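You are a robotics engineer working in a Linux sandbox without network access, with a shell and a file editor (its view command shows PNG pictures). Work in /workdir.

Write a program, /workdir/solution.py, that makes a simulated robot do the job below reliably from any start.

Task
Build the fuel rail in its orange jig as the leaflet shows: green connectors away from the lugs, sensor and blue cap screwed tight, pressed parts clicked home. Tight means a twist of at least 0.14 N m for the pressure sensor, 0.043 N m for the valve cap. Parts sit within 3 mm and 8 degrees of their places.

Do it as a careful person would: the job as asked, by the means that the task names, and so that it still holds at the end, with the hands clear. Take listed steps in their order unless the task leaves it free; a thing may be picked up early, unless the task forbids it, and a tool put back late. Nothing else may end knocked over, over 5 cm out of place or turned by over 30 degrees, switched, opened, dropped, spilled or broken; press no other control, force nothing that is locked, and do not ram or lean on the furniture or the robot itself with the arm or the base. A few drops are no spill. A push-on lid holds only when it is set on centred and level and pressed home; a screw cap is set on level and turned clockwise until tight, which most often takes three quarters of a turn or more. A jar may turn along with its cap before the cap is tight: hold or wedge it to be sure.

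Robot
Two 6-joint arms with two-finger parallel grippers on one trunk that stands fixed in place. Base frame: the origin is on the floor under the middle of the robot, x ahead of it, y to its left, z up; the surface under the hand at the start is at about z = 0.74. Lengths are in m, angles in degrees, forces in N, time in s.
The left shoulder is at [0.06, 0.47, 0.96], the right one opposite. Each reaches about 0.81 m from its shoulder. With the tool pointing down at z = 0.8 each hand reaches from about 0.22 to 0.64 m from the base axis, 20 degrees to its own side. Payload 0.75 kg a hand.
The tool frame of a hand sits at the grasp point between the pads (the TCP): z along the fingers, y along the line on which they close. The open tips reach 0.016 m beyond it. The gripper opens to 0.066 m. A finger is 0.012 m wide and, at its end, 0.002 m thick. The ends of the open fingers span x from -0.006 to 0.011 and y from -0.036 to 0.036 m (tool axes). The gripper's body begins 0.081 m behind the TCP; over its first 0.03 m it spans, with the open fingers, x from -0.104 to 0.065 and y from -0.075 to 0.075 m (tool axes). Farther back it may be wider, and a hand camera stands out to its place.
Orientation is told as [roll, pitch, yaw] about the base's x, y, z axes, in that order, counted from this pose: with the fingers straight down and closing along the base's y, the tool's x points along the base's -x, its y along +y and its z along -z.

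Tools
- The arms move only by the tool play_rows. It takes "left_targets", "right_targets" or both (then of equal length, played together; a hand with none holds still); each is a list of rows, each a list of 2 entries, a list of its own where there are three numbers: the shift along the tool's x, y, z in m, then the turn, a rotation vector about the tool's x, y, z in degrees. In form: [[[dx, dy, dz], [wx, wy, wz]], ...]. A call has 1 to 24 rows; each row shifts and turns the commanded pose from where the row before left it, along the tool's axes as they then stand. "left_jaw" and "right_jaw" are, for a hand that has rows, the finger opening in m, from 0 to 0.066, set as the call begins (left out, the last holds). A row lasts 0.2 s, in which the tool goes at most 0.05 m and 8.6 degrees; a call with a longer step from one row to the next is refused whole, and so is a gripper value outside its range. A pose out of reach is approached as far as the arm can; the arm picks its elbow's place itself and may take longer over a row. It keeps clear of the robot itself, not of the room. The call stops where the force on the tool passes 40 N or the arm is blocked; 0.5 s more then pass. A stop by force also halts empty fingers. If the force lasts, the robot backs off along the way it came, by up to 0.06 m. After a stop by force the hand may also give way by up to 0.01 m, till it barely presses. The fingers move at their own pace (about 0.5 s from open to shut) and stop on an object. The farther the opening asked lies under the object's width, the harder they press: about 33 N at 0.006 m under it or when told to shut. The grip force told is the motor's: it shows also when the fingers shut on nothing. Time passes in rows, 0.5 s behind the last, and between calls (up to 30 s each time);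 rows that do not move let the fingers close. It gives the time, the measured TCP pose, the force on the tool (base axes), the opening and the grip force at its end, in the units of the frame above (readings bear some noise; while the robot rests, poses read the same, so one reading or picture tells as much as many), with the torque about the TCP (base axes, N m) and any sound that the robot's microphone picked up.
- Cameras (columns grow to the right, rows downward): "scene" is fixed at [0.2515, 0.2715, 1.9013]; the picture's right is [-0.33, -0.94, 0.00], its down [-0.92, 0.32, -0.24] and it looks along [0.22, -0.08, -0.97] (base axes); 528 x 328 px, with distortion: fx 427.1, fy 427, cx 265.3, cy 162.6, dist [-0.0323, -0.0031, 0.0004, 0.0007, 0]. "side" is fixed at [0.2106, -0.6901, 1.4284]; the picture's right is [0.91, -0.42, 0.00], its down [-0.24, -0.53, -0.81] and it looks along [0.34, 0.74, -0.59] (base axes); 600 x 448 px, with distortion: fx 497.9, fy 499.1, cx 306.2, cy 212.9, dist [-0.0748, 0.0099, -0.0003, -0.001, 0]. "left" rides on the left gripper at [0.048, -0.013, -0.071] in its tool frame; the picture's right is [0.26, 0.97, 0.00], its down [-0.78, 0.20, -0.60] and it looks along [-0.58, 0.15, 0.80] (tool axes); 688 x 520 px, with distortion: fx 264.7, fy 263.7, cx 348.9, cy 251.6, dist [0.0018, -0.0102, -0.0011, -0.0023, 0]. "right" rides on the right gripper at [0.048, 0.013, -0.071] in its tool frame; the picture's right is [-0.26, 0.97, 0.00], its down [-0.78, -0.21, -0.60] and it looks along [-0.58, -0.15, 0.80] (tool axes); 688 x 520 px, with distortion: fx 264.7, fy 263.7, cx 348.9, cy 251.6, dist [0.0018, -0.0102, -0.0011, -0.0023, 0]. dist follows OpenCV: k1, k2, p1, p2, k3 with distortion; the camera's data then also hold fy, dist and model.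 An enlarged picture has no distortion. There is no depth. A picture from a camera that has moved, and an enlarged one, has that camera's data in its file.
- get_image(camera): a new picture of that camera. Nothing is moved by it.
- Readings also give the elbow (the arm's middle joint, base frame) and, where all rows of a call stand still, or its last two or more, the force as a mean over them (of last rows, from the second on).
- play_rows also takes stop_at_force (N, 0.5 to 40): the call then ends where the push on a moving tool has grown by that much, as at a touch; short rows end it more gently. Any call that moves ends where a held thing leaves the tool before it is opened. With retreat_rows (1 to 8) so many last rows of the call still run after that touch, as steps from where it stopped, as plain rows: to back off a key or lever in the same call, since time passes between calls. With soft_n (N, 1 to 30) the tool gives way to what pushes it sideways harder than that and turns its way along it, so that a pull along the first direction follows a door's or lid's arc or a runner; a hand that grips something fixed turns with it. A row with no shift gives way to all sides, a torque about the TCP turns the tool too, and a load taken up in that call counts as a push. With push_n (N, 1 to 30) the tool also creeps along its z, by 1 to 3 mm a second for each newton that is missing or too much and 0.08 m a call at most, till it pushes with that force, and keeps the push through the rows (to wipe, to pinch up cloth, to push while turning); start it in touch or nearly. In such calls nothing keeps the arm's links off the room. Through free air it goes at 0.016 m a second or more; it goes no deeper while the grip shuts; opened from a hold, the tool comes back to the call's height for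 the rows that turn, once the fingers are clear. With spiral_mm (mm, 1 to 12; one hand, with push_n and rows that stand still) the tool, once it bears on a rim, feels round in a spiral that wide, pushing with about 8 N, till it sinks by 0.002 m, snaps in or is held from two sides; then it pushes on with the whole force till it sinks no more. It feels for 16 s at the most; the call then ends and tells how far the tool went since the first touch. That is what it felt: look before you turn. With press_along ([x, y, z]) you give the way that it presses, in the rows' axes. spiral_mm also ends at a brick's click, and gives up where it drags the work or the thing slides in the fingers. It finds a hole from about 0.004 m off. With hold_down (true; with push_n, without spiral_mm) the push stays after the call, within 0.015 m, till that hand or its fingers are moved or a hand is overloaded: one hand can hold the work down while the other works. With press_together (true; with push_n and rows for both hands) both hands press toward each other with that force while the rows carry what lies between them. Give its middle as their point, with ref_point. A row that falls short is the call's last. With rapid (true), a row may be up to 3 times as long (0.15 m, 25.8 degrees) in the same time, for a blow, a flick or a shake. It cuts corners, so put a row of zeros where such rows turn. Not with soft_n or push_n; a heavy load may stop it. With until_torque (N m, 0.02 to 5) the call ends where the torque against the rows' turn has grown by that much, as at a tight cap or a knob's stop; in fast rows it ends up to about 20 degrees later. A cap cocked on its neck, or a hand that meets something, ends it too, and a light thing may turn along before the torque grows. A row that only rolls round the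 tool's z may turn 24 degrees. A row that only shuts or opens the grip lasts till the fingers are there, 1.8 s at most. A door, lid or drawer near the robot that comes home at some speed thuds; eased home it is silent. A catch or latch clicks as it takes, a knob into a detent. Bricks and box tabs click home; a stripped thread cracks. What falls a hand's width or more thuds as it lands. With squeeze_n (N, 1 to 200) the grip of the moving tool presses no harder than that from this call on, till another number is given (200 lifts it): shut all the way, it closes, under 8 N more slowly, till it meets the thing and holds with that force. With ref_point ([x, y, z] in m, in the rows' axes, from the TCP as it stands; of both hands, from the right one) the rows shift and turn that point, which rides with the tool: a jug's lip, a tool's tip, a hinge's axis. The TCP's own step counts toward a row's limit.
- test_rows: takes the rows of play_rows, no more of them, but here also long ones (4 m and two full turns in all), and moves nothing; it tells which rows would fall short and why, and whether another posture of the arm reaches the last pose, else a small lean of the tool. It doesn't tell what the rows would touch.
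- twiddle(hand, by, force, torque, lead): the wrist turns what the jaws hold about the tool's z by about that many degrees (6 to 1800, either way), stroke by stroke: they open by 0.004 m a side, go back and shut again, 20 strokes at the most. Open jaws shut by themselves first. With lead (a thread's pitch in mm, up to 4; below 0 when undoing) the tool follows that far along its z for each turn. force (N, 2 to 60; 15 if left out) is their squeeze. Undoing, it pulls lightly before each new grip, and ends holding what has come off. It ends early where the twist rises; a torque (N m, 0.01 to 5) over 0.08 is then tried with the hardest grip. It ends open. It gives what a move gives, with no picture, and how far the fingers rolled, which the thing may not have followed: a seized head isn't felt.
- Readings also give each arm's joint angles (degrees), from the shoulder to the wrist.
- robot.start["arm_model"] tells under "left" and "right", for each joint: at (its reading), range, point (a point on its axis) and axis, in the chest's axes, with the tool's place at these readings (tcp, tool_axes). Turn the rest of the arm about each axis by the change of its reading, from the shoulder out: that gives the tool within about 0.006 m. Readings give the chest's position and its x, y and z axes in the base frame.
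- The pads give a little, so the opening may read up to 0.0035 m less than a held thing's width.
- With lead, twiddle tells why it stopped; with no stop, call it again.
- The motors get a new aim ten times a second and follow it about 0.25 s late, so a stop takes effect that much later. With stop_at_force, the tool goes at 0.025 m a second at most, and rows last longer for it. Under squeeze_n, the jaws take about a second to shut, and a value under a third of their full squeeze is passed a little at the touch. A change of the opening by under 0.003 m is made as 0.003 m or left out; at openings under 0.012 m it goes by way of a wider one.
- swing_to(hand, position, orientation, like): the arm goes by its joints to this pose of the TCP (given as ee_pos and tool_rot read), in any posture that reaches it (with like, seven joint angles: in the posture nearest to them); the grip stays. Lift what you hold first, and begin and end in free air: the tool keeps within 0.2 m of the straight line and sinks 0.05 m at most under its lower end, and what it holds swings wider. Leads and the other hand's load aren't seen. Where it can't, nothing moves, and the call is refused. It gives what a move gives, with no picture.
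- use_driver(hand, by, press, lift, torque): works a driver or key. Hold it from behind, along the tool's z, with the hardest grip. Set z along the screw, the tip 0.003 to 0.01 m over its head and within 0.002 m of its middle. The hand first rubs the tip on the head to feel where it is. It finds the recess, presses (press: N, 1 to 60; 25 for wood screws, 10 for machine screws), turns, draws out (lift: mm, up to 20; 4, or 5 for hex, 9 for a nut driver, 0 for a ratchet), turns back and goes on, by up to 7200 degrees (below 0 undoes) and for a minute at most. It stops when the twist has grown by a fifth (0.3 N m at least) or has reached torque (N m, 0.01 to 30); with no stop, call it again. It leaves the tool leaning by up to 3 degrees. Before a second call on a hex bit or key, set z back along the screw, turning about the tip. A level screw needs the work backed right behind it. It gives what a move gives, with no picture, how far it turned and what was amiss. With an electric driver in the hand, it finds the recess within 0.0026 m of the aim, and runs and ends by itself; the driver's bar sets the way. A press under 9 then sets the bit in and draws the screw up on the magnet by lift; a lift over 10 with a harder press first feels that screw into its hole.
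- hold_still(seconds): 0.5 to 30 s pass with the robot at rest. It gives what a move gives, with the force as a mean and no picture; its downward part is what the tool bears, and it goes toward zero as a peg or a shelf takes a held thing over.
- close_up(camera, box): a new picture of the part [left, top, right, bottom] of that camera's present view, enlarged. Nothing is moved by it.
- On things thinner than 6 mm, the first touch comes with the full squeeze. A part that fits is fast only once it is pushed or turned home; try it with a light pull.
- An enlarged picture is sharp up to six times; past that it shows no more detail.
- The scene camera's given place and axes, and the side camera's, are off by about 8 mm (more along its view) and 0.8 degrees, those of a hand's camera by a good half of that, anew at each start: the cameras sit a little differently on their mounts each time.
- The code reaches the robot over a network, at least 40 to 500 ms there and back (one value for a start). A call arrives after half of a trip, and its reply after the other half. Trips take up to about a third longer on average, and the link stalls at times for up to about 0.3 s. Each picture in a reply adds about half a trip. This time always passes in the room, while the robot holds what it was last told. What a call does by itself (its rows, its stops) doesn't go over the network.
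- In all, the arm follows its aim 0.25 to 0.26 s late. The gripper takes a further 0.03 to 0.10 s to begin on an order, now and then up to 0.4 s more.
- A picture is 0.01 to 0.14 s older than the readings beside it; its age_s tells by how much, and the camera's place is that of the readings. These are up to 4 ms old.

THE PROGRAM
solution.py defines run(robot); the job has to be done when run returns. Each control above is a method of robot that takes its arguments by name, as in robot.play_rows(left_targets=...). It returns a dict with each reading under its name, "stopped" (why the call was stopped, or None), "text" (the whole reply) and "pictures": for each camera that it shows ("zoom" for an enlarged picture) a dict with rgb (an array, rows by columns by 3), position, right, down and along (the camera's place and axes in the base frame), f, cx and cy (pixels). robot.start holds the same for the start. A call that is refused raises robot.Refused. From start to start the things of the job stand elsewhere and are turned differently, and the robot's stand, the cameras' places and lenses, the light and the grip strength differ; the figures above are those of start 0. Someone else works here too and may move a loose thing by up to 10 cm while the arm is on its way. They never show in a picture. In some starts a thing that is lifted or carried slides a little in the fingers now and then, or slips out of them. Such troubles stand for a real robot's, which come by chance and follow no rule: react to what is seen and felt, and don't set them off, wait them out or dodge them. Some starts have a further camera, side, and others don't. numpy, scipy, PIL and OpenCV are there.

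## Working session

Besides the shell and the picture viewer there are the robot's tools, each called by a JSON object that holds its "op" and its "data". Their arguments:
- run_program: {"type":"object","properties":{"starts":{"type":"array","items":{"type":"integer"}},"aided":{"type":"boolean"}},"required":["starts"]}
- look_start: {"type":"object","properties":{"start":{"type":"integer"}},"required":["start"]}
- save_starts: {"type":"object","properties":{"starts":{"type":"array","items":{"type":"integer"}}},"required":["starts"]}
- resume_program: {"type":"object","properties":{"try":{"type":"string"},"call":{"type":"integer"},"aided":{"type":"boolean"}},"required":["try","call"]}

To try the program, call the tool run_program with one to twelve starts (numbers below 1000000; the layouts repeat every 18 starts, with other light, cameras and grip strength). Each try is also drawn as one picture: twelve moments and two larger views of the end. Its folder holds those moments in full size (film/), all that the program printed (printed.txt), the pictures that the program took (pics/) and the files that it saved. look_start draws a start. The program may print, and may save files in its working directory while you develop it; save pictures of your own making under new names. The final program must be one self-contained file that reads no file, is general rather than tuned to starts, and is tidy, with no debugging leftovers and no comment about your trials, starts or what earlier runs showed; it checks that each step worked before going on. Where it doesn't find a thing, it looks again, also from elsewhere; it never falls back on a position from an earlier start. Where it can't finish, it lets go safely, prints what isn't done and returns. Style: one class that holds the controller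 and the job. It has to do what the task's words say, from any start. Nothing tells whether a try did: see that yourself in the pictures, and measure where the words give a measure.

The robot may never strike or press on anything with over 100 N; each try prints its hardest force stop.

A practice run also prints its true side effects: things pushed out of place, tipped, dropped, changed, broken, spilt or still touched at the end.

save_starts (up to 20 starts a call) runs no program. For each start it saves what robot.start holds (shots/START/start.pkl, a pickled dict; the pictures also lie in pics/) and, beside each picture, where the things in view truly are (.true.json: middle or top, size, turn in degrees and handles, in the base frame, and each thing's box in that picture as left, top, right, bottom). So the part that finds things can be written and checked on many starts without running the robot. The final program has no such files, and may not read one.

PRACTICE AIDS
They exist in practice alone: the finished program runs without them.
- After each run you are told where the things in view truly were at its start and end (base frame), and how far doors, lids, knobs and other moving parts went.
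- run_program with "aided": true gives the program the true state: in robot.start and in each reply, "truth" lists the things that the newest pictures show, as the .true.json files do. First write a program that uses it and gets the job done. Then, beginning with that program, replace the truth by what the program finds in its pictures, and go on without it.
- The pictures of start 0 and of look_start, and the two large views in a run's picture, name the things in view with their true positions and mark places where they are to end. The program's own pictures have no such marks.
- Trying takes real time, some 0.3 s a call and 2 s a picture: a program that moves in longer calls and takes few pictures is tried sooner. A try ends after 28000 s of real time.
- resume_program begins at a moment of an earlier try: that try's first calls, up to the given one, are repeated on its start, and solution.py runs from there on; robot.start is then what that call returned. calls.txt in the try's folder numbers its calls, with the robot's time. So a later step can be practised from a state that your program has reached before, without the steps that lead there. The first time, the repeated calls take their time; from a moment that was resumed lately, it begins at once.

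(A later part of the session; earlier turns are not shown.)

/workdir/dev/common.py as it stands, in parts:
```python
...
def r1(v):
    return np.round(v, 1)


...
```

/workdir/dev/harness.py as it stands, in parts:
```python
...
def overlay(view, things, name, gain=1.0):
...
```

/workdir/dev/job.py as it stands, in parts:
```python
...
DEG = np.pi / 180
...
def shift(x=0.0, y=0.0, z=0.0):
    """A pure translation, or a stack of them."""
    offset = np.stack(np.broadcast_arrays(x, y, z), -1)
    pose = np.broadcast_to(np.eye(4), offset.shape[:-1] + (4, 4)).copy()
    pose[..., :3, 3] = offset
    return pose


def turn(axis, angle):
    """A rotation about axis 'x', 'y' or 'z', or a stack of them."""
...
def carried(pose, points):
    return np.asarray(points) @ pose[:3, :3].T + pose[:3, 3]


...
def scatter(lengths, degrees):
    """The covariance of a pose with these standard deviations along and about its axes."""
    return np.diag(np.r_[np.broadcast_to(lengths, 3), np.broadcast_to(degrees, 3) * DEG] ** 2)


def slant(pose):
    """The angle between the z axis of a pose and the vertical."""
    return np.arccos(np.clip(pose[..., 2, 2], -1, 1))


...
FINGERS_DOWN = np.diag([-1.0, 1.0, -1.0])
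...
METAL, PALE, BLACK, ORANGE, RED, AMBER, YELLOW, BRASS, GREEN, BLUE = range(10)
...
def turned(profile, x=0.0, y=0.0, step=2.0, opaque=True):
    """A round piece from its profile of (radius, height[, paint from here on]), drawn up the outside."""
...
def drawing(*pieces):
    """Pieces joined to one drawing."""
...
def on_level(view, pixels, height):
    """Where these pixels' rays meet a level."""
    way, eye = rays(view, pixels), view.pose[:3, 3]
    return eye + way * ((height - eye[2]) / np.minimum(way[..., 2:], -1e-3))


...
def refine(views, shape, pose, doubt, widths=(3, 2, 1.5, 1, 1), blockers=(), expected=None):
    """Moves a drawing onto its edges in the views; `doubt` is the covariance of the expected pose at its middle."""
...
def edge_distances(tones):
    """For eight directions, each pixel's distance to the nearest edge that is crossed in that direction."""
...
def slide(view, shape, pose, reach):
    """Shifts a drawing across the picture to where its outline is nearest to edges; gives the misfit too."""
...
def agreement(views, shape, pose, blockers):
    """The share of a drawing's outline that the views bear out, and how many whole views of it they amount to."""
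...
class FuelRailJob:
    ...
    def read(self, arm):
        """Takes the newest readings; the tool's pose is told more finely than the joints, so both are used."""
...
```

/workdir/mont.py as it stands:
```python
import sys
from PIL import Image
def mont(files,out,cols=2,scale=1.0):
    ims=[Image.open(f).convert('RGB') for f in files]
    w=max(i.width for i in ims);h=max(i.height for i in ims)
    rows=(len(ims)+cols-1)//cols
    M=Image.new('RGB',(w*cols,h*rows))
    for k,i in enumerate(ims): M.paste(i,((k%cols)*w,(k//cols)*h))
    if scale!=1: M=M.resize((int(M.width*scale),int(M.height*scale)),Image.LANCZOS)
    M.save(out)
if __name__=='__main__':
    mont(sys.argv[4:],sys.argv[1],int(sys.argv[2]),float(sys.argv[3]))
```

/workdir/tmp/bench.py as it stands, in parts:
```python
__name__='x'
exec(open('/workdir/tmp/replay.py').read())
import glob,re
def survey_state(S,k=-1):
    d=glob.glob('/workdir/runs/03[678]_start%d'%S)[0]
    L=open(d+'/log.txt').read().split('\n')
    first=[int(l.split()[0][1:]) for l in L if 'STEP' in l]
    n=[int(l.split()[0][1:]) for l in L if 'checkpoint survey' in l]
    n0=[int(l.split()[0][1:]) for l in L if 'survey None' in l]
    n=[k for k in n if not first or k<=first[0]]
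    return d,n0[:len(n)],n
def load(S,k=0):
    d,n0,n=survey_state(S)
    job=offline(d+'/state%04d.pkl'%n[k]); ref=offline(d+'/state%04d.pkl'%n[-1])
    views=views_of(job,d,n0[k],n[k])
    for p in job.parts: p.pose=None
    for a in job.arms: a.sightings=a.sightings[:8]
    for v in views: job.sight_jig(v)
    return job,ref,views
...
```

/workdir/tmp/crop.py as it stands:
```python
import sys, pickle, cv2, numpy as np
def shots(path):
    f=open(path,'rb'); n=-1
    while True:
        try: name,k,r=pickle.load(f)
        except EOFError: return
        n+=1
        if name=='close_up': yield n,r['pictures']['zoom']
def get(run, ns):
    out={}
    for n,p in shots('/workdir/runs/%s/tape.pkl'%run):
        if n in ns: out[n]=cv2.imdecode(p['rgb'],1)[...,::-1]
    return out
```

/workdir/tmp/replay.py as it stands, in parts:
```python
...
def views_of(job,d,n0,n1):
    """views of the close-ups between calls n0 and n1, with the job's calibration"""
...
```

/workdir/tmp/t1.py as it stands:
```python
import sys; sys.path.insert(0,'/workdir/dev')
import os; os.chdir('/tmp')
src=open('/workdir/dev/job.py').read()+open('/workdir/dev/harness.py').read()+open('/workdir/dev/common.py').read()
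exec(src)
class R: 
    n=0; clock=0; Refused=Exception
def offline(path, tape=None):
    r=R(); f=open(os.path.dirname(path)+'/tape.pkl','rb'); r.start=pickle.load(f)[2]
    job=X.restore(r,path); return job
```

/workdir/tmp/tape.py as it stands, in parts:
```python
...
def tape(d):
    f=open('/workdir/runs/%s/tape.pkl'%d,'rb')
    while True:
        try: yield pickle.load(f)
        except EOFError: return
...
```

```bash
cd /workdir && a=runs/043_start16; b=runs/043_start2; python3 mont.py tmp/m.png 5 0.5 $a/f0181_15.jpg $a/f0188_16.jpg $a/f0207_19.jpg $a/f0226_21.jpg $a/f0234_22.jpg $a/f0242_23.jpg $a/f0254_25.jpg $a/f0260_28.jpg $a/f0268_31.jpg $a/f0285_33.jpg $b/f0197_14.jpg $b/f0214_16.jpg $b/f0220_17.jpg $b/f0226_18.jpg $b/f0234_21.jpg $b/f0258_24.jpg $b/f0266_25.jpg $b/f0274_29.jpg $b/f0290_31.jpg $b/f0380_35.jpg
```

```text
(no output)
```

View /workdir/tmp/m.png

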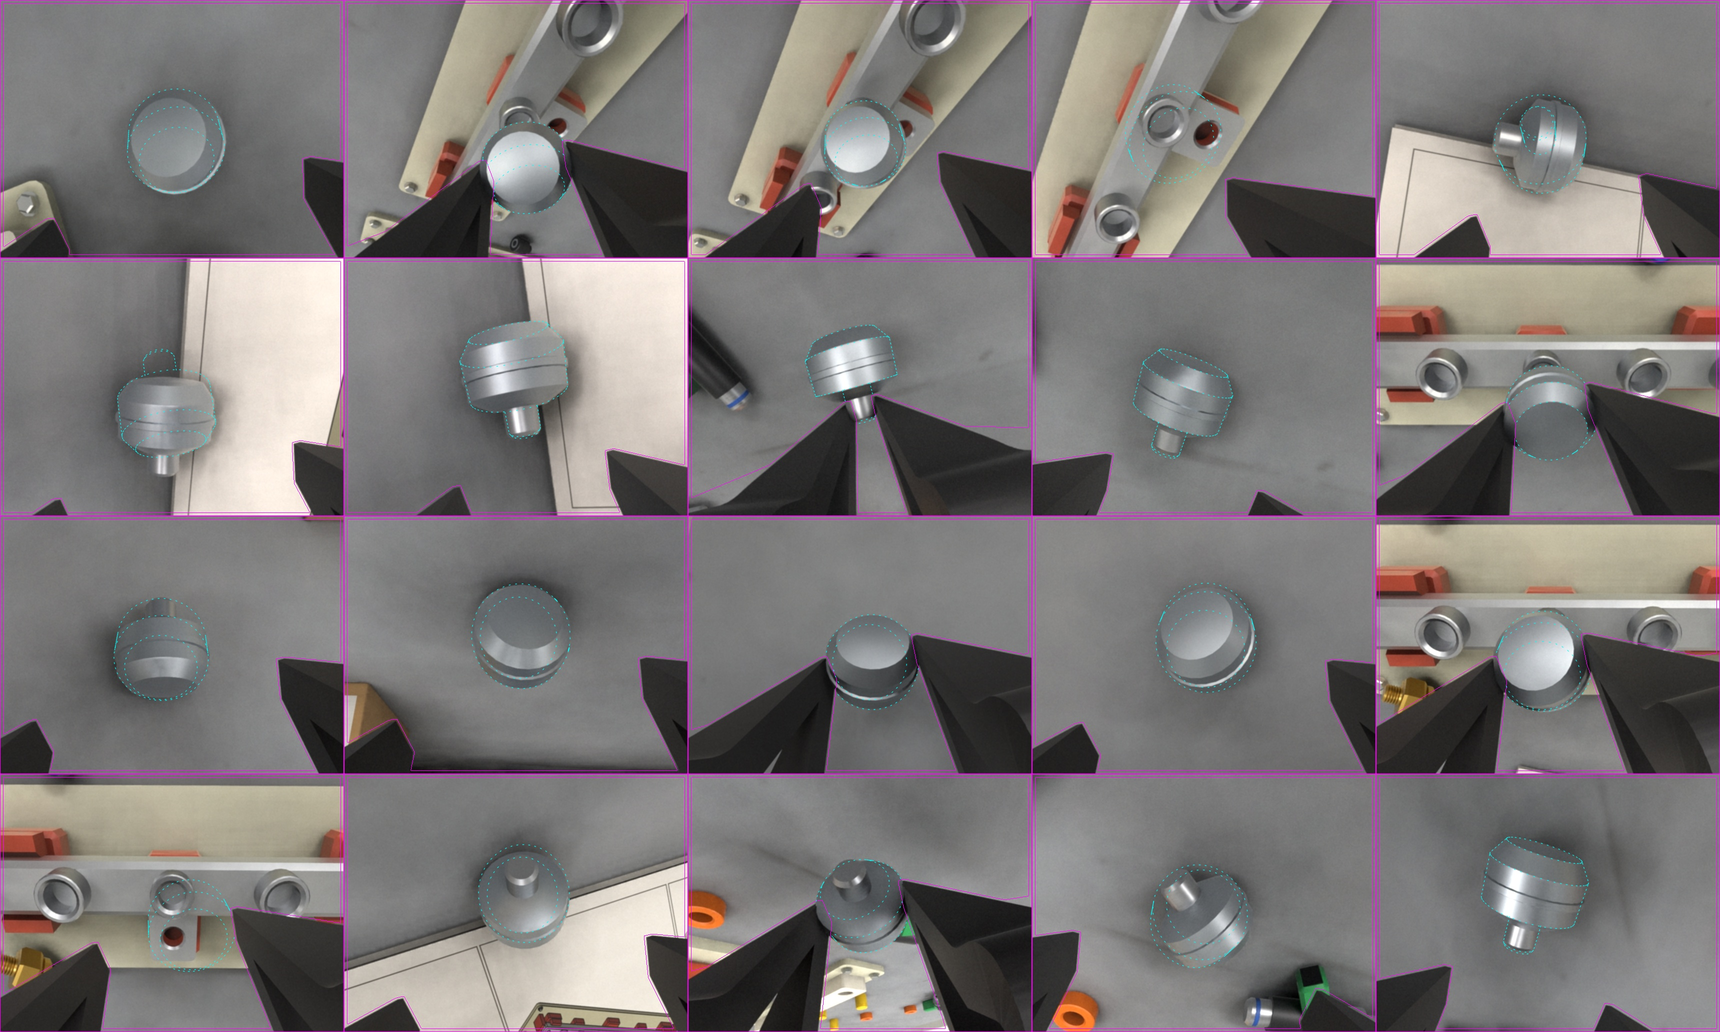

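```bash
cd /workdir && cat tmp/replay.py; python3 - <<'E'
import sys; sys.path.insert(0,'/workdir/tmp')
from crop import *
a=get('043_start16',[234,242,254,260,268,277]); b=get('043_start2',[290,380,389])
ims=[]
for im in list(a.values())+list(b.values()):
    ims.append(cv2.resize(im[90:440,170:520],None,fx=1.6,fy=1.6,interpolation=cv2.INTER_CUBIC))
cv2.imwrite('/workdir/tmp/m.png',np.vstack([np.hstack(ims[k:k+3]) for k in (0,3,6)]))
E
```

```text
exec(open('/workdir/tmp/t1.py').read())
class Replay:
    Refused=KeyError
    def __init__(self,d):
        self.f=open(d+'/tape.pkl','rb'); self.start=pickle.load(self.f)[2]; self.n=0; self.clock=0
    def __getattr__(self,name):
        def go(**k):
            nm,kk,r=pickle.load(self.f); assert nm==name,(nm,name,self.n)
            self.n+=1; self.clock=r.get('clock',0)
            r['pictures']={c:{**p,'rgb':cv2.imdecode(p['rgb'],1)} for c,p in r['pictures'].items()}
            return r
        return go
def views_of(job,d,n0,n1):
    """views of the close-ups between calls n0 and n1, with the job's calibration"""
    f=open(d+'/tape.pkl','rb'); pickle.load(f); out=[]
    for n in range(1,n1+1):
        nm,k,r=pickle.load(f)
        if nm!='close_up':
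            job.reading=r
            if n>n0-3:
                for a in job.arms: job.read(a)
        elif n>n0:
            shot=r['pictures']['zoom']; shot['rgb']=cv2.imdecode(shot['rgb'],1)
            v=job.view_of(job.arms[k['camera']=='right'],shot); v.n=n; out.append(v)
    return out
```

View /workdir/tmp/m.png

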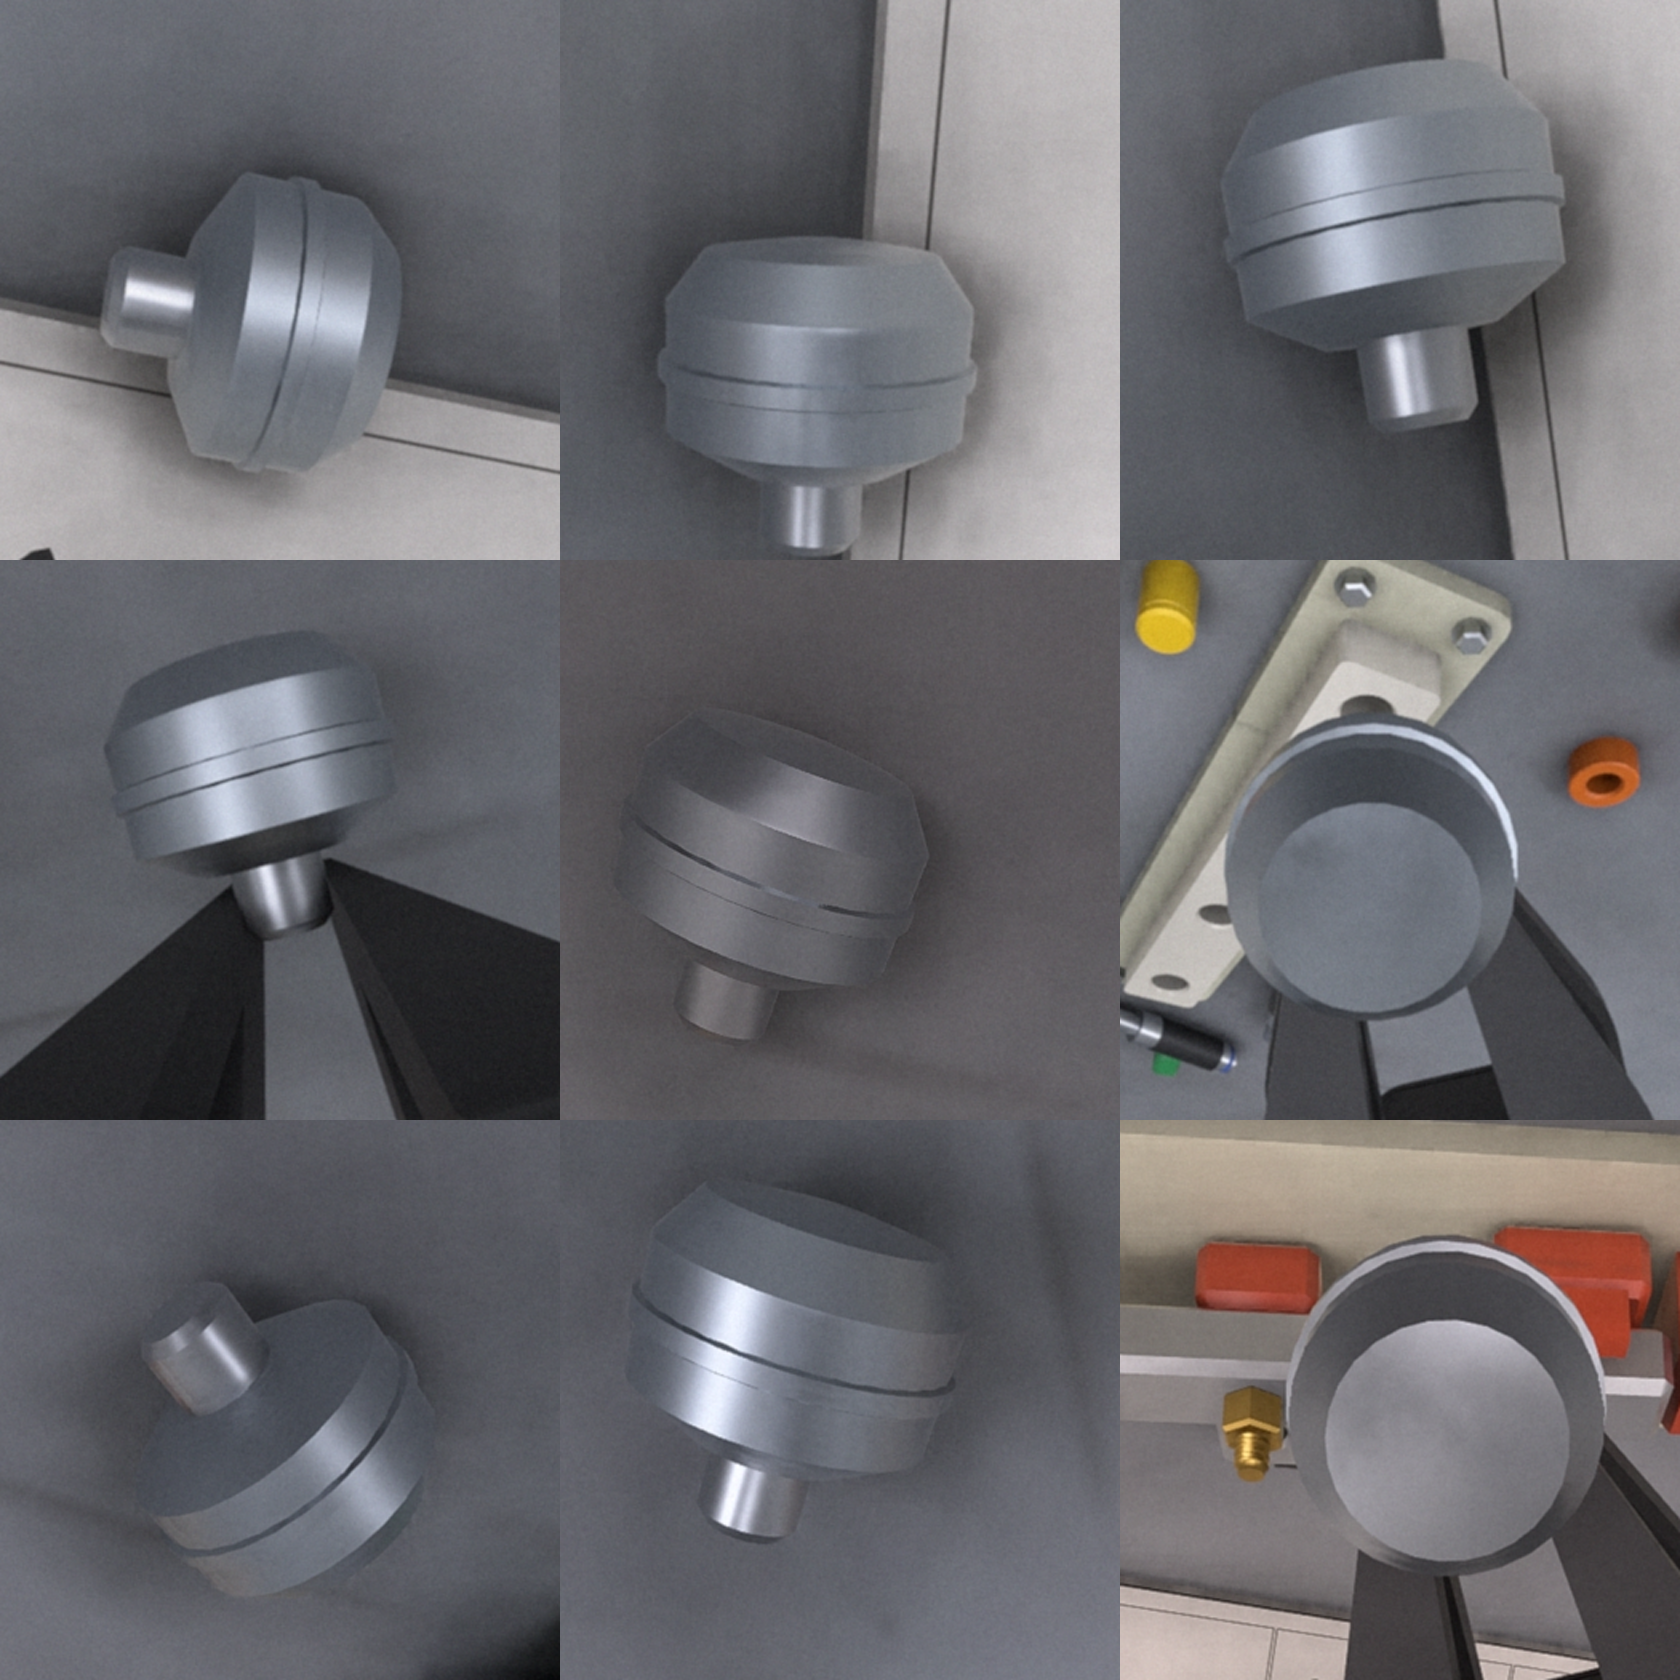

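```bash
cd /workdir && cat > tmp/d10.py <<'E'
__name__='x'
exec(open('/workdir/tmp/replay.py').read())
def mk(p):
    rs,rc,zc,z0,z1,r,rt,zt=p
    return drawing(turned([(0,0,METAL),(rs-0.8,0),(rs,1),(rs,zc),(rc,zc),(r,z0,PALE),(r,z1,METAL),(rt,zt,PALE),(0,zt)]))
items=[]
for run,state,ns in (('043_start16','state0178',{234:(150,228),242:(151,232),254:(160,232),268:(-241,-160)}),('043_start2','state0195',{197:(332,252),290:(-190,-158),380:(-190,-160),214:(330,252)})):
    d='/workdir/runs/'+run; job=offline(d+'/'+state+'.pkl')
    for n,xy in ns.items():
        v=views_of(job,d,n-1,n)[0]; v.distances=edge_distances(v.tones); items.append([job,v,n])
p=np.array([5.5,8,10,14,26,15.7,11.5,32])
shape=mk(p)
ims=[]
for it in items:
    job,v,n=it; best=None
    spot=on_level(v,v.centre*0+(344,260),16.0)
    for yaw in range(0,360,15):
      for tilt in (90,):
        pose=turn('z',yaw*DEG)@turn('y',tilt*DEG); pose=shift(*(spot-carried(pose,(0,0,19))))@pose
        m,pose=slide(v,shape,pose,15)
        f=refine([v],shape,pose,scatter(3,10),(8,5,3,2,1.5,1.5)); f.merit=agreement([v],shape,f.pose,[])[0]
        if best is None or f.merit>best.merit: best=f
    it.append(best.pose); print(n,'%.2f'%best.merit,r1(best.pose[:3,3]),r1(slant(best.pose)/DEG))
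def score(p,keep=False):
    s=mk(p); tot=0
    for it in items:
        f=refine([it[1]],s,it[3],scatter(3,5),(3,2,1.5,1,1)); tot+=agreement([it[1]],s,f.pose,[])[0]
        if keep: it[3]=f.pose
    return tot/len(items)
cur=score(p,True)
for step in (1,0.5,0.5,0.25):
    for i in range(len(p)):
        if i==5: continue
        for sg in (1,-1):
            q=p.copy(); q[i]+=sg*step; s=score(q)
            if s>cur+0.002: p=q; cur=score(p,True); break
    print(step,p,cur)
ims=[overlay(it[1],[(mk(p),it[3])],None)[60:460,140:540] for it in items]
print([(r1(carried(it[3],(0,0,19))[2]),r1(slant(it[3])/DEG)) for it in items])
cv2.imwrite('/workdir/tmp/m.png',np.vstack([np.hstack(ims[:4]),np.hstack(ims[4:])]))
E
python3 tmp/d10.py
```

```text
234 0.52 [173.4 229.7  19.1] 90.5
242 0.54 [172.5 230.4  18.5] 89.9
254 0.49 [172.9 230.7  18.5] 89.5
268 0.47 [-239.1 -154.7   16.2] 89.6
197 0.47 [333.1 269.   16.7] 87.9
290 0.42 [-176.4 -169.9   15.4] 90.0
380 0.38 [-175.3 -170.6   14.5] 89.0
214 0.60 [333.2 267.1  16.7] 88.8
1 [ 5.5  9.  10.  14.  27.  15.7 11.5 32. ] 0.6347965193678
0.5 [ 5.5  9.  10.  14.  27.  15.7 11.5 32. ] 0.6347965193678
0.5 [ 5.5  9.  10.  14.  27.  15.7 11.5 32. ] 0.6347965193678
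0.25 [ 5.5   9.   10.   14.   27.   15.7  11.75 31.75] 0.6494812964495578
[(np.float64(17.8), np.float64(89.9)), (np.float64(18.5), np.float64(89.5)), (np.float64(18.2), np.float64(89.6)), (np.float64(16.9), np.float64(89.6)), (np.float64(17.6), np.float64(88.0)), (np.float64(16.9), np.float64(90.1)), (np.float64(18.1), np.float64(89.3)), (np.float64(17.2), np.float64(89.9))]
```

View /workdir/tmp/m.png

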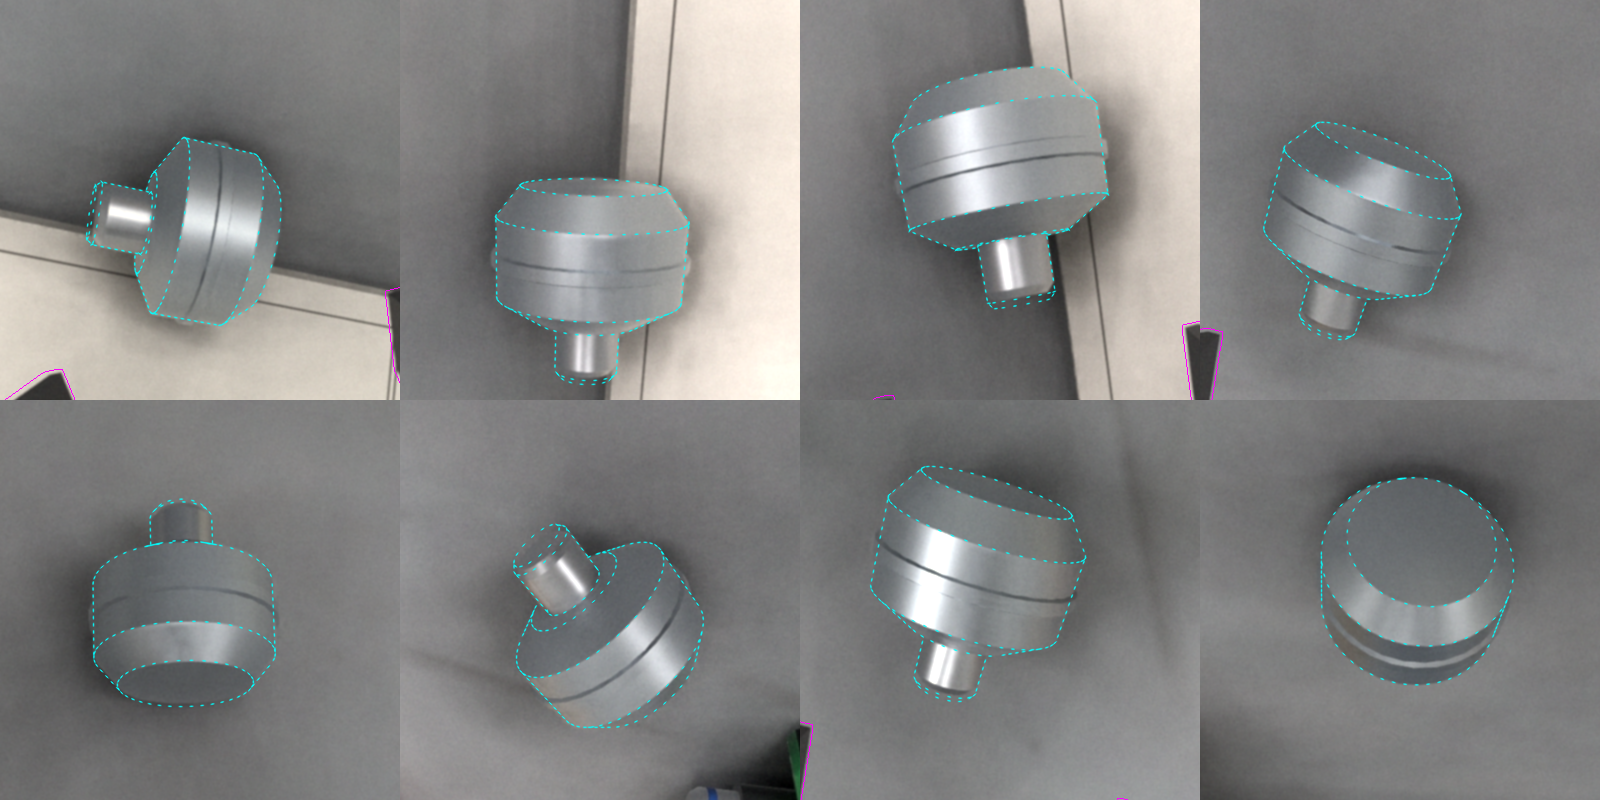

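```bash
cd /workdir && for d in runs/043_* runs/039_*; do echo "== $d"; grep -B3 "screw " $d/log.txt | grep -E "push|range|screw|stopped" | cut -c1-260 | sed 's/ cpu=[0-9]*//; s/t=[0-9]* *//'; done; a=runs/043_start12; python3 mont.py tmp/m.png 3 0.75 $a/f0300_29.jpg $a/f0308_34.jpg $a/f0310_39.jpg $a/f0325_44.jpg $a/f0331_45.jpg $a/f0410_48.jpg
```

```text
== runs/043_start0
#262 push left at [-0.3  0.6 10.4] 3:8.4 3:3.1 3:2.9 5:2.8 7:2.7 no click [-1.   0.   2.9] open 13.4 q [32. 44. 69. -2. 67. 44.]
#262 range [  45. -135.]
#302 screw True 0.01 -0.01 0.03 0.06 0.01 0.03 0.06 0.30 0.26 [ 1.1 -0.8 -1. ]
#333 push left at [ 0.4  0.1 11.8] 3:5.6 3:5.7 5:5.5 7:5.5 no click [ 0.6 -0.3  5.6] open 15.7 q [ 43.  49.  54. -10.  70.  42.]
#333 range [  30. -120.]
#398 screw True 0.08 0.02 0.07 0.02 0.01 0.09 0.02 0.04 0.08 0.03 0.16 0.16 0.27 0.24 0.36 [-0.2 -0.6 -1.1]
== runs/043_start12
#222 push right at [-0.2 -0.2 12. ] 3:8.9 3:6.2 3:4.2 3:4.1 5:4.0 7:3.9 no click [-0.2 -0.   4.1] open 13.0 q [ 48.  52.  56.   9.  57. -49.]
#222 range [ 15. -90.]
#271 screw True -0.02 -0.05 -0.10 -0.01 -0.05 -0.10 -0.08 -0.04 -0.06 -0.04 -0.10 0.22 0.15 [-0.6  0.6  2.5]
#347 push right at [-0.5  0.2 10.1] 3:6.1 3:6.0 5:6.1 7:6.1 no click [-0.3  0.5  6.1] open 15.5 q [46. 46. 60. -7. 71.  1.]
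#347 range [ 90. -90.]
#406 screw False 0.03 0.00 0.09 0.11 0.07 0.11 0.12 0.10 -0.01 0.08 0.01 0.00 -0.04 0.11 -0.01 -0.02 0.01 -0.01 0.08 0.05 -0.02 0.03 -0.02 0.02 -0.00 0.04 0.04 0.05 0.02 [0.1 0.6 1. ]
#419 push right at [0.  0.  2.7] 3:2.6 5:2.5 7:2.3 no click [ 0.  -0.5  2.5] open 15.5 q [46. 47. 60. -7. 71. 30.]
#419 range [120. -60.]
#451 screw True 0.02 0.04 0.09 0.26 0.27 -0.08 0.08 0.26 0.29 0.57 [-0.8  0.8  1.8]
== runs/043_start16
#316 push right at [-0.2 -0.3  9.8] 3:6.7 3:3.2 3:3.0 5:3.0 7:2.8 no click [-0.2 -0.4  3.1] open 13.1 q [41. 46. 65.  4. 69. -4.]
#316 range [ 90. -90.]
#356 screw True 0.01 -0.03 -0.01 -0.04 0.01 0.00 0.02 0.21 0.23 [2.2 2.8 0.1]
#405 push right at [ 0.5  0.2 11.1] 3:7.4 3:5.6 3:5.5 5:5.4 7:5.4 no click [ 0.8 -0.7  5.6] open 15.6 q [ 34.  33.  85.   3.  61. -42.]
#405 range [  45. -135.]
#465 screw True 0.10 0.02 0.11 0.12 0.08 0.10 0.06 0.08 0.08 0.16 0.17 -0.16 0.03 0.29 [-0.5  0.8  0.8]
== runs/043_start2
#450 push left at [ 0.5  0.1 11.5] 3:9.0 3:6.6 3:3.3 3:3.2 5:2.9 7:3.0 no click [-0.7  0.3  3.1] open 13.0 q [ 50.  52.  53. -10.  69.  56.]
#450 range [  15. -120.]
   #491 play_rows: stopped in row 13 (left hand): the held thing left the tool; the commanded pose is now the measured one
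#501 screw True 0.03 -0.01 0.03 0.02 0.03 0.02 0.02 0.02 0.08 0.11 -0.02 0.18 0.20 [ 0.4 -1.6  1.4]
#550 push right at [-0.5 -0.1 12.2] 3:7.2 3:5.6 3:5.6 5:5.5 7:5.5 no click [-0.8 -0.   5.8] open 15.6 q [ 44.  45.  63.   9.  60. -31.]
#550 range [  60. -105.]
#609 screw True 0.02 -0.05 -0.03 0.02 0.01 -0.00 0.02 0.03 0.03 0.08 0.12 0.07 0.27 [-1.   1.2  2. ]
== runs/043_start5
#280 push left at [-0.3  0.7 11.2] 3:7.9 3:5.2 3:2.8 3:2.6 5:2.5 7:2.5 no click [-0.8 -0.   2.7] open 13.2 q [32. 44. 69. -1. 66. 45.]
#280 range [  45. -135.]
   #315 play_rows: stopped in row 24 (left hand): the held thing left the tool; the commanded pose is now the measured one
#326 screw True 0.08 -0.02 0.06 0.03 0.05 0.02 0.04 -0.01 0.25 0.13 [ 4.1 -3.6  0.9]
#363 push left at [-0.8  0.2 11.5] 3:7.8 3:6.1 3:6.2 5:6.0 7:5.9 no click [ 0.  -0.4  6.1] open 15.6 q [42. 48. 57. -8. 67. 41.]
#363 range [  30. -105.]
#428 screw True 0.04 -0.00 0.00 0.04 0.07 -0.01 0.02 -0.02 0.05 0.02 0.03 0.19 0.19 0.11 0.07 -0.15 -0.11 -0.07 0.09 0.25 0.25 0.56 [ 1.2 -0.3  1. ]
== runs/043_start9
#266 push left at [-0.4  1.   9.7] 3:7.5 3:5.3 3:3.0 3:2.8 5:2.8 7:2.4 no click [-0.4 -0.2  2.6] open 12.6 q [33. 43. 71. -2. 65. 45.]
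#266 range [  45. -135.]
#316 screw False 0.06 0.09 -0.02 0.08 0.04 0.06 0.06 0.16 0.20 0.14 0.17 [ 2.2 -1.  -0.1]
#329 push left at [ 0.  -0.   0.7] 3:0.5 5:0.5 7:0.4 no click [0.1 0.3 0.6] open 13.3 q [33. 43. 70. -2. 65. 29.]
#329 range [  60. -120.]
#344 screw True 0.14 0.06 0.15 0.15 [ 1.4 -0.7  0.2]
#392 push left at [-0.4  0.5 10. ] 3:6.3 3:6.4 5:6.4 7:6.1 no click [-0.4 -0.2  6.3] open 15.6 q [43. 47. 59. -9. 65. 43.]
#392 range [  45. -120.]
#455 screw True 0.02 0.00 -0.05 0.03 0.01 0.04 -0.01 0.00 0.02 0.14 0.20 -0.00 -0.07 -0.18 -0.21 0.08 0.27 [2.2 1.5 3.2]
== runs/039_start0
#248 push left at [-0.1  1.2  8.9] 3:6.7 3:3.7 3:2.9 5:2.8 7:2.7 no click [-0.8  0.8  2.8] open 13.4 q [32. 43. 70. -2. 66. 44.]
#248 range [  45. -135.]
#288 screw True 0.07 0.04 0.05 0.04 0.05 0.07 0.01 0.14 0.13 [ 0.5 -0.6 -0.8]
#327 push left at [ 0.1  0.8 13.3] 3:9.2 3:5.8 3:5.5 5:5.3 7:5.4 no click [-0.5  0.1  5.6] open 15.7 q [42. 48. 57. -9. 67. 41.]
#327 range [  30. -105.]
#386 screw True 0.05 0.02 0.02 0.08 0.05 -0.01 0.03 0.05 -0.02 -0.03 0.01 0.12 0.11 0.27 0.23 0.32 [0.4 0.5 1.3]
== runs/039_start10
#264 push right at [-0.3  0.6  9.7] 3:7.7 3:7.5 5:7.1 7:3.7 7:3.6 no click [0.1 0.6 3.4] open 13.2 q [ 37.  50.  57.   8.  68. -57.]
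#264 range [  30. -120.]
#314 screw True 0.02 -0.01 0.02 0.00 -0.01 -0.02 -0.02 -0.01 -0.04 0.20 0.23 [-1.2 -0.4  2.5]
#357 push right at [ 0.3  0.4 11. ] 3:6.2 3:6.1 5:6.1 7:6.2 no click [ 0.8 -0.1  6. ] open 15.5 q [ 31.  42.  68.  -0.  71. -15.]
#357 range [  75. -105.]
#401 screw False 0.09 -0.05 0.07 0.06 0.10 0.10 0.07 0.08 0.06 0.11 0.06 0.03 0.11 0.06 0.05 0.00 0.09 0.09 0.08 0.03 0.08 -0.00 0.02 0.08 0.09 0.02 [-0.4 -0.   0.4]
#414 push right at [ 0.  -0.   4.8] 3:4.8 5:4.7 7:4.7 no click [-0.2 -0.1  4.7] open 15.5 q [31. 42. 68. -0. 71. 13.]
#414 range [105. -75.]
#461 screw True 0.00 0.00 -0.00 0.05 0.12 0.07 0.19 0.20 0.10 -0.03 -0.04 0.03 0.42 [0.  0.3 0.3]
== runs/039_start12
#298 push right at [-0.7  0.4 11. ] 3:8.5 3:7.4 3:3.9 3:3.8 5:3.8 7:3.7 no click [-0.4 -0.6  4. ] open 13.2 q [ 48.  52.  55.   9.  57. -49.]
#298 range [ 15. -90.]
#347 screw True -0.07 -0.06 -0.09 -0.06 -0.02 -0.05 -0.01 -0.00 0.02 -0.01 -0.03 0.10 0.12 [-0.9  2.2  5.7]
#392 push right at [ 0.2 -0.2  9.9] 3:6.7 3:6.7 5:6.7 7:6.5 no click [ 0.  -0.7  6.7] open 15.5 q [ 47.  46.  61.  -8.  71. -43.]
#392 range [  45. -135.]
#467 screw True 0.10 0.09 0.09 0.12 0.11 0.09 0.10 0.10 0.11 0.18 0.15 0.13 0.19 0.21 -0.15 0.07 0.35 [-0.5 -0.1  0.2]
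== runs/039_start16
== runs/039_start5
#262 push left at [-0.2  0.8 10.1] 3:8.0 3:5.0 3:3.0 3:2.8 5:2.8 7:2.7 no click [-0.4 -0.1  2.9] open 13.2 q [32. 44. 69. -1. 67. 45.]
#262 range [  45. -135.]
#312 screw True 0.02 0.01 -0.00 0.02 -0.00 0.01 0.01 0.08 0.08 0.25 0.13 [ 5.8 -4.6  1.2]
#345 push left at [-0.5 -0.9  9.1] 3:5.8 3:5.7 5:5.6 7:5.6 no click [-0.1  0.   5.7] open 15.6 q [43. 49. 55. -9. 69. 47.]
#345 range [  30. -120.]
#412 screw True 0.10 0.01 0.03 0.05 0.02 0.04 0.03 0.06 0.00 0.07 0.20 0.21 -0.14 -0.16 -0.03 0.19 0.28 [1.8 0.4 2.4]
== runs/039_start9
#320 push left at [-0.6 -0.1  9.8] 3:7.8 3:4.7 3:3.6 3:3.5 5:3.5 7:3.4 no click [ 0.5 -0.1  3.6] open 13.3 q [33. 43. 71. -2. 64. 45.]
#320 range [  45. -135.]
#350 screw True 0.02 -0.02 0.10 -0.02 0.03 0.08 0.09 [1.6 0.1 0. ]
#384 push left at [-0.5  1.  11.5] 3:7.8 3:5.7 3:5.6 5:5.6 7:5.5 no click [ 0.  -0.8  5.8] open 15.6 q [43. 47. 59. -9. 64. 43.]
#384 range [  45. -120.]
#449 screw True 0.05 -0.02 0.03 0.02 0.02 0.01 -0.01 0.05 0.06 0.08 0.17 -0.03 -0.06 -0.16 -0.13 0.17 0.18 0.23 0.36 [ 2.  -0.3  2.4]
```

View /workdir/tmp/m.png

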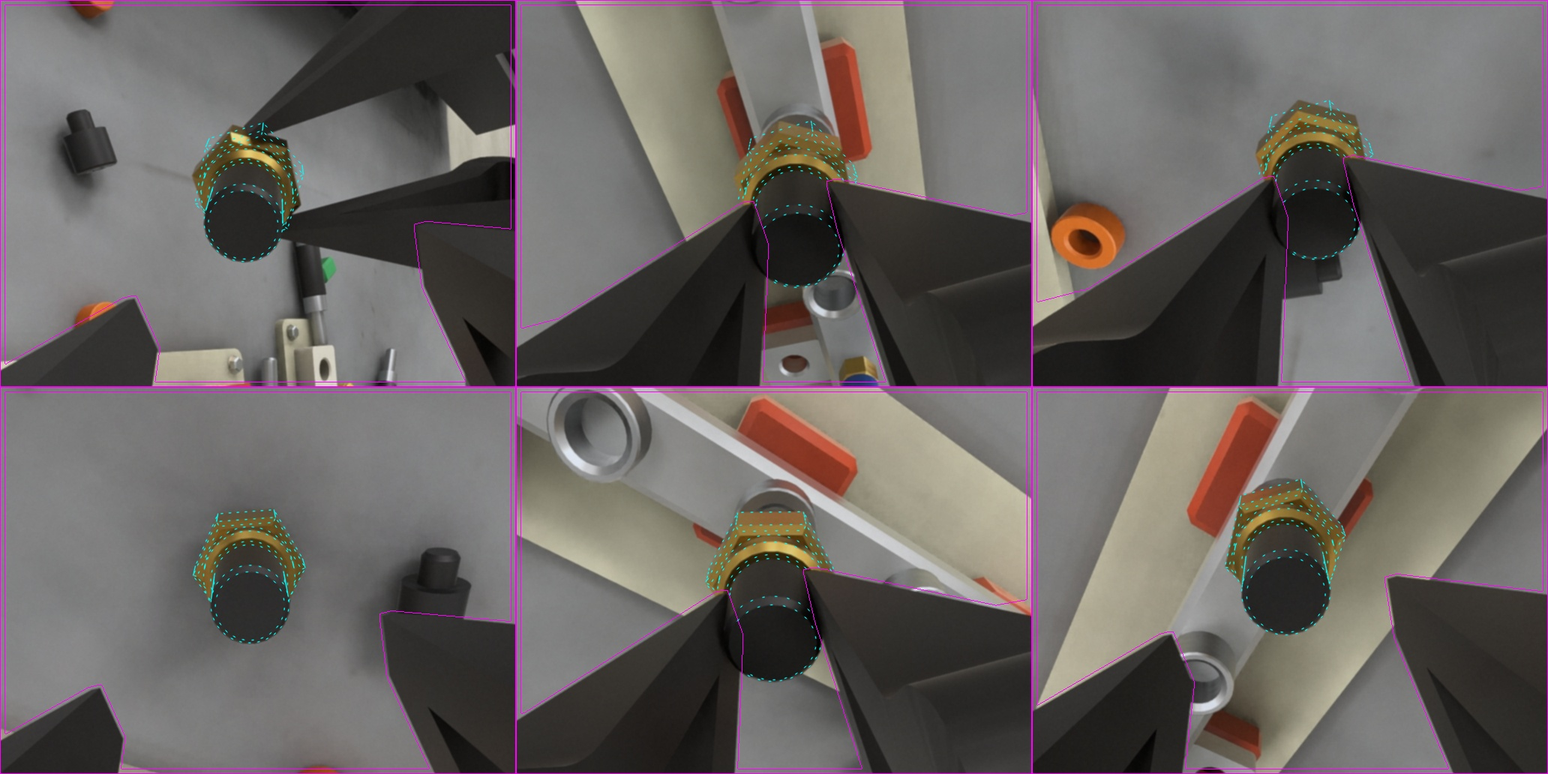

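```bash
cd /workdir && python3 - <<'E'
exec(open('/workdir/tmp/t1.py').read())
f=open('/workdir/runs/043_start9/tape.pkl','rb'); n=-1; idle=[]
while True:
    try: name,k,r=pickle.load(f)
    except EOFError: break
    n+=1
    if name=='close_up': continue
    if 266<=n<=345:
        rot=Rotation.from_euler('xyz',r['left_tool_rot'],degrees=True).as_matrix()@FINGERS_DOWN
        rows=k.get('left_targets',[])
        print(n,name[:5],len(rows),k.get('left_jaw'),'tz %.3f'%(-rot[:,2]@r['left_torque']),r['left_wrist_force'],r['left_grip_width'],r['left_finger_force'],r['left_joint angles'][-1]) if n<300 else None
        idle.append(r['right_torque'])
print(np.std(idle,axis=0))
E
```

```text
266 swing 0 None tz -0.060 [-6.0, 2.5, -1.5] 0.0126 32.3 44.7
267 play_ 18 0.0 tz 0.060 [20.1, -12.9, -3.4] 0.0126 33.1 -88.5
268 swing 0 None tz 0.022 [-5.8, 4.6, -2.7] 0.0126 32.4 -88.9
269 play_ 1 0.0233 tz 0.013 [5.4, -3.2, -0.9] 0.0235 0.0 -88.3
270 play_ 6 0.0233 tz 0.038 [-6.4, 4.8, -0.4] 0.0235 0.1 -58.7
271 play_ 4 0.0233 tz 0.086 [19.9, -13.8, -4.3] 0.0235 0.1 -88.2
272 swing 0 None tz -0.050 [-0.9, 1.1, -2.8] 0.0235 0.1 -88.4
273 play_ 15 0.0233 tz -0.074 [-17.2, 10.8, 0.9] 0.0235 0.0 0.5
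274 play_ 14 0.0233 tz -0.031 [-1.8, 1.5, -3.2] 0.0235 0.1 90.3
275 play_ 1 0.0 tz 0.029 [-9.2, 4.7, 0.0] 0.0126 32.5 90.3
276 play_ 24 0.0 tz -0.021 [21.5, -13.6, -5.7] 0.0124 33.5 -88.5
277 swing 0 None tz -0.052 [-8.0, 4.9, -0.4] 0.0124 32.8 -88.7
278 play_ 15 0.0233 tz -0.074 [-12.9, 9.0, 1.7] 0.0235 0.1 0.4
279 play_ 14 0.0233 tz 0.001 [-0.9, 0.0, -2.7] 0.0235 0.0 90.5
280 play_ 1 0.0 tz -0.027 [0.3, 0.1, 0.0] 0.0124 32.9 90.5
281 play_ 24 0.0 tz 0.083 [15.2, -10.1, -5.7] 0.0124 32.9 -88.3
282 swing 0 None tz -0.082 [-6.5, 3.6, 0.6] 0.0124 33.1 -88.5
283 play_ 15 0.0233 tz 0.001 [4.8, -4.5, 2.6] 0.0235 0.1 0.7
284 play_ 14 0.0233 tz -0.013 [6.3, -2.8, -1.2] 0.0235 0.0 90.3
285 play_ 1 0.0 tz -0.017 [-0.7, 2.6, -0.2] 0.0126 33.3 90.3
286 play_ 24 0.0 tz 0.038 [20.6, -13.5, -4.2] 0.0126 33.4 -88.6
287 swing 0 None tz -0.025 [-6.5, 4.0, -0.3] 0.0126 33.0 -88.9
288 play_ 15 0.0233 tz -0.052 [-15.1, 7.9, 1.4] 0.0235 0.0 0.7
289 play_ 14 0.0233 tz -0.014 [13.0, -9.5, -2.0] 0.0235 0.0 90.1
290 play_ 1 0.0 tz -0.071 [5.8, -4.8, -0.1] 0.0126 33.0 90.0
291 play_ 24 0.0 tz 0.063 [19.8, -14.3, -5.3] 0.0126 32.8 -88.5
292 swing 0 None tz -0.024 [-7.6, 4.1, -0.1] 0.0126 32.8 -88.6
293 play_ 15 0.0233 tz -0.081 [-16.0, 9.6, 2.5] 0.0235 0.0 0.6
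294 play_ 14 0.0233 tz -0.082 [-5.8, 3.5, -2.1] 0.0235 0.1 89.9
295 play_ 1 0.0 tz -0.081 [-10.1, 6.3, -0.2] 0.0126 32.6 90.1
296 play_ 24 0.0 tz 0.064 [19.0, -12.1, -4.4] 0.0126 32.7 -88.5
297 swing 0 None tz 0.007 [-6.9, 4.7, -0.1] 0.0126 32.3 -88.7
298 play_ 15 0.0233 tz -0.045 [-18.1, 12.1, 1.5] 0.0235 0.1 -6.7
299 play_ 15 0.0233 tz -0.031 [-0.9, 0.0, -2.9] 0.0235 0.1 90.3
[0.02 0.02 0.02]
```

```bash
cd /workdir && python3 - <<'E'
import pickle,numpy as np
f=open('/workdir/runs/043_start9/tape.pkl','rb'); n=-1; idle={}
while True:
    try: name,k,r=pickle.load(f)
    except EOFError: break
    n+=1
    if name=='close_up': continue
    if 250<=n<=345 or 385<n<455:
        rows=np.array(k.get('left_targets',[[[1]*3]*2]))
        still=0
        while still<len(rows) and abs(rows[-1-still]).max()<1e-9: still+=1
        idle.setdefault((name,still),[]).append(r['right_torque']+r['right_wrist_force'])
for k,v in idle.items(): print(k,len(v),np.std(v,axis=0).round(3))
E
```

```text
('play_rows', 0) 87 [0.02  0.031 0.019 0.573 0.652 0.461]
('play_rows', 1) 28 [0.02  0.029 0.02  0.603 0.507 0.496]
('swing_to', 0) 34 [0.026 0.029 0.023 0.832 0.659 0.497]
('play_rows', 2) 13 [0.02  0.041 0.029 0.676 0.743 0.365]
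```

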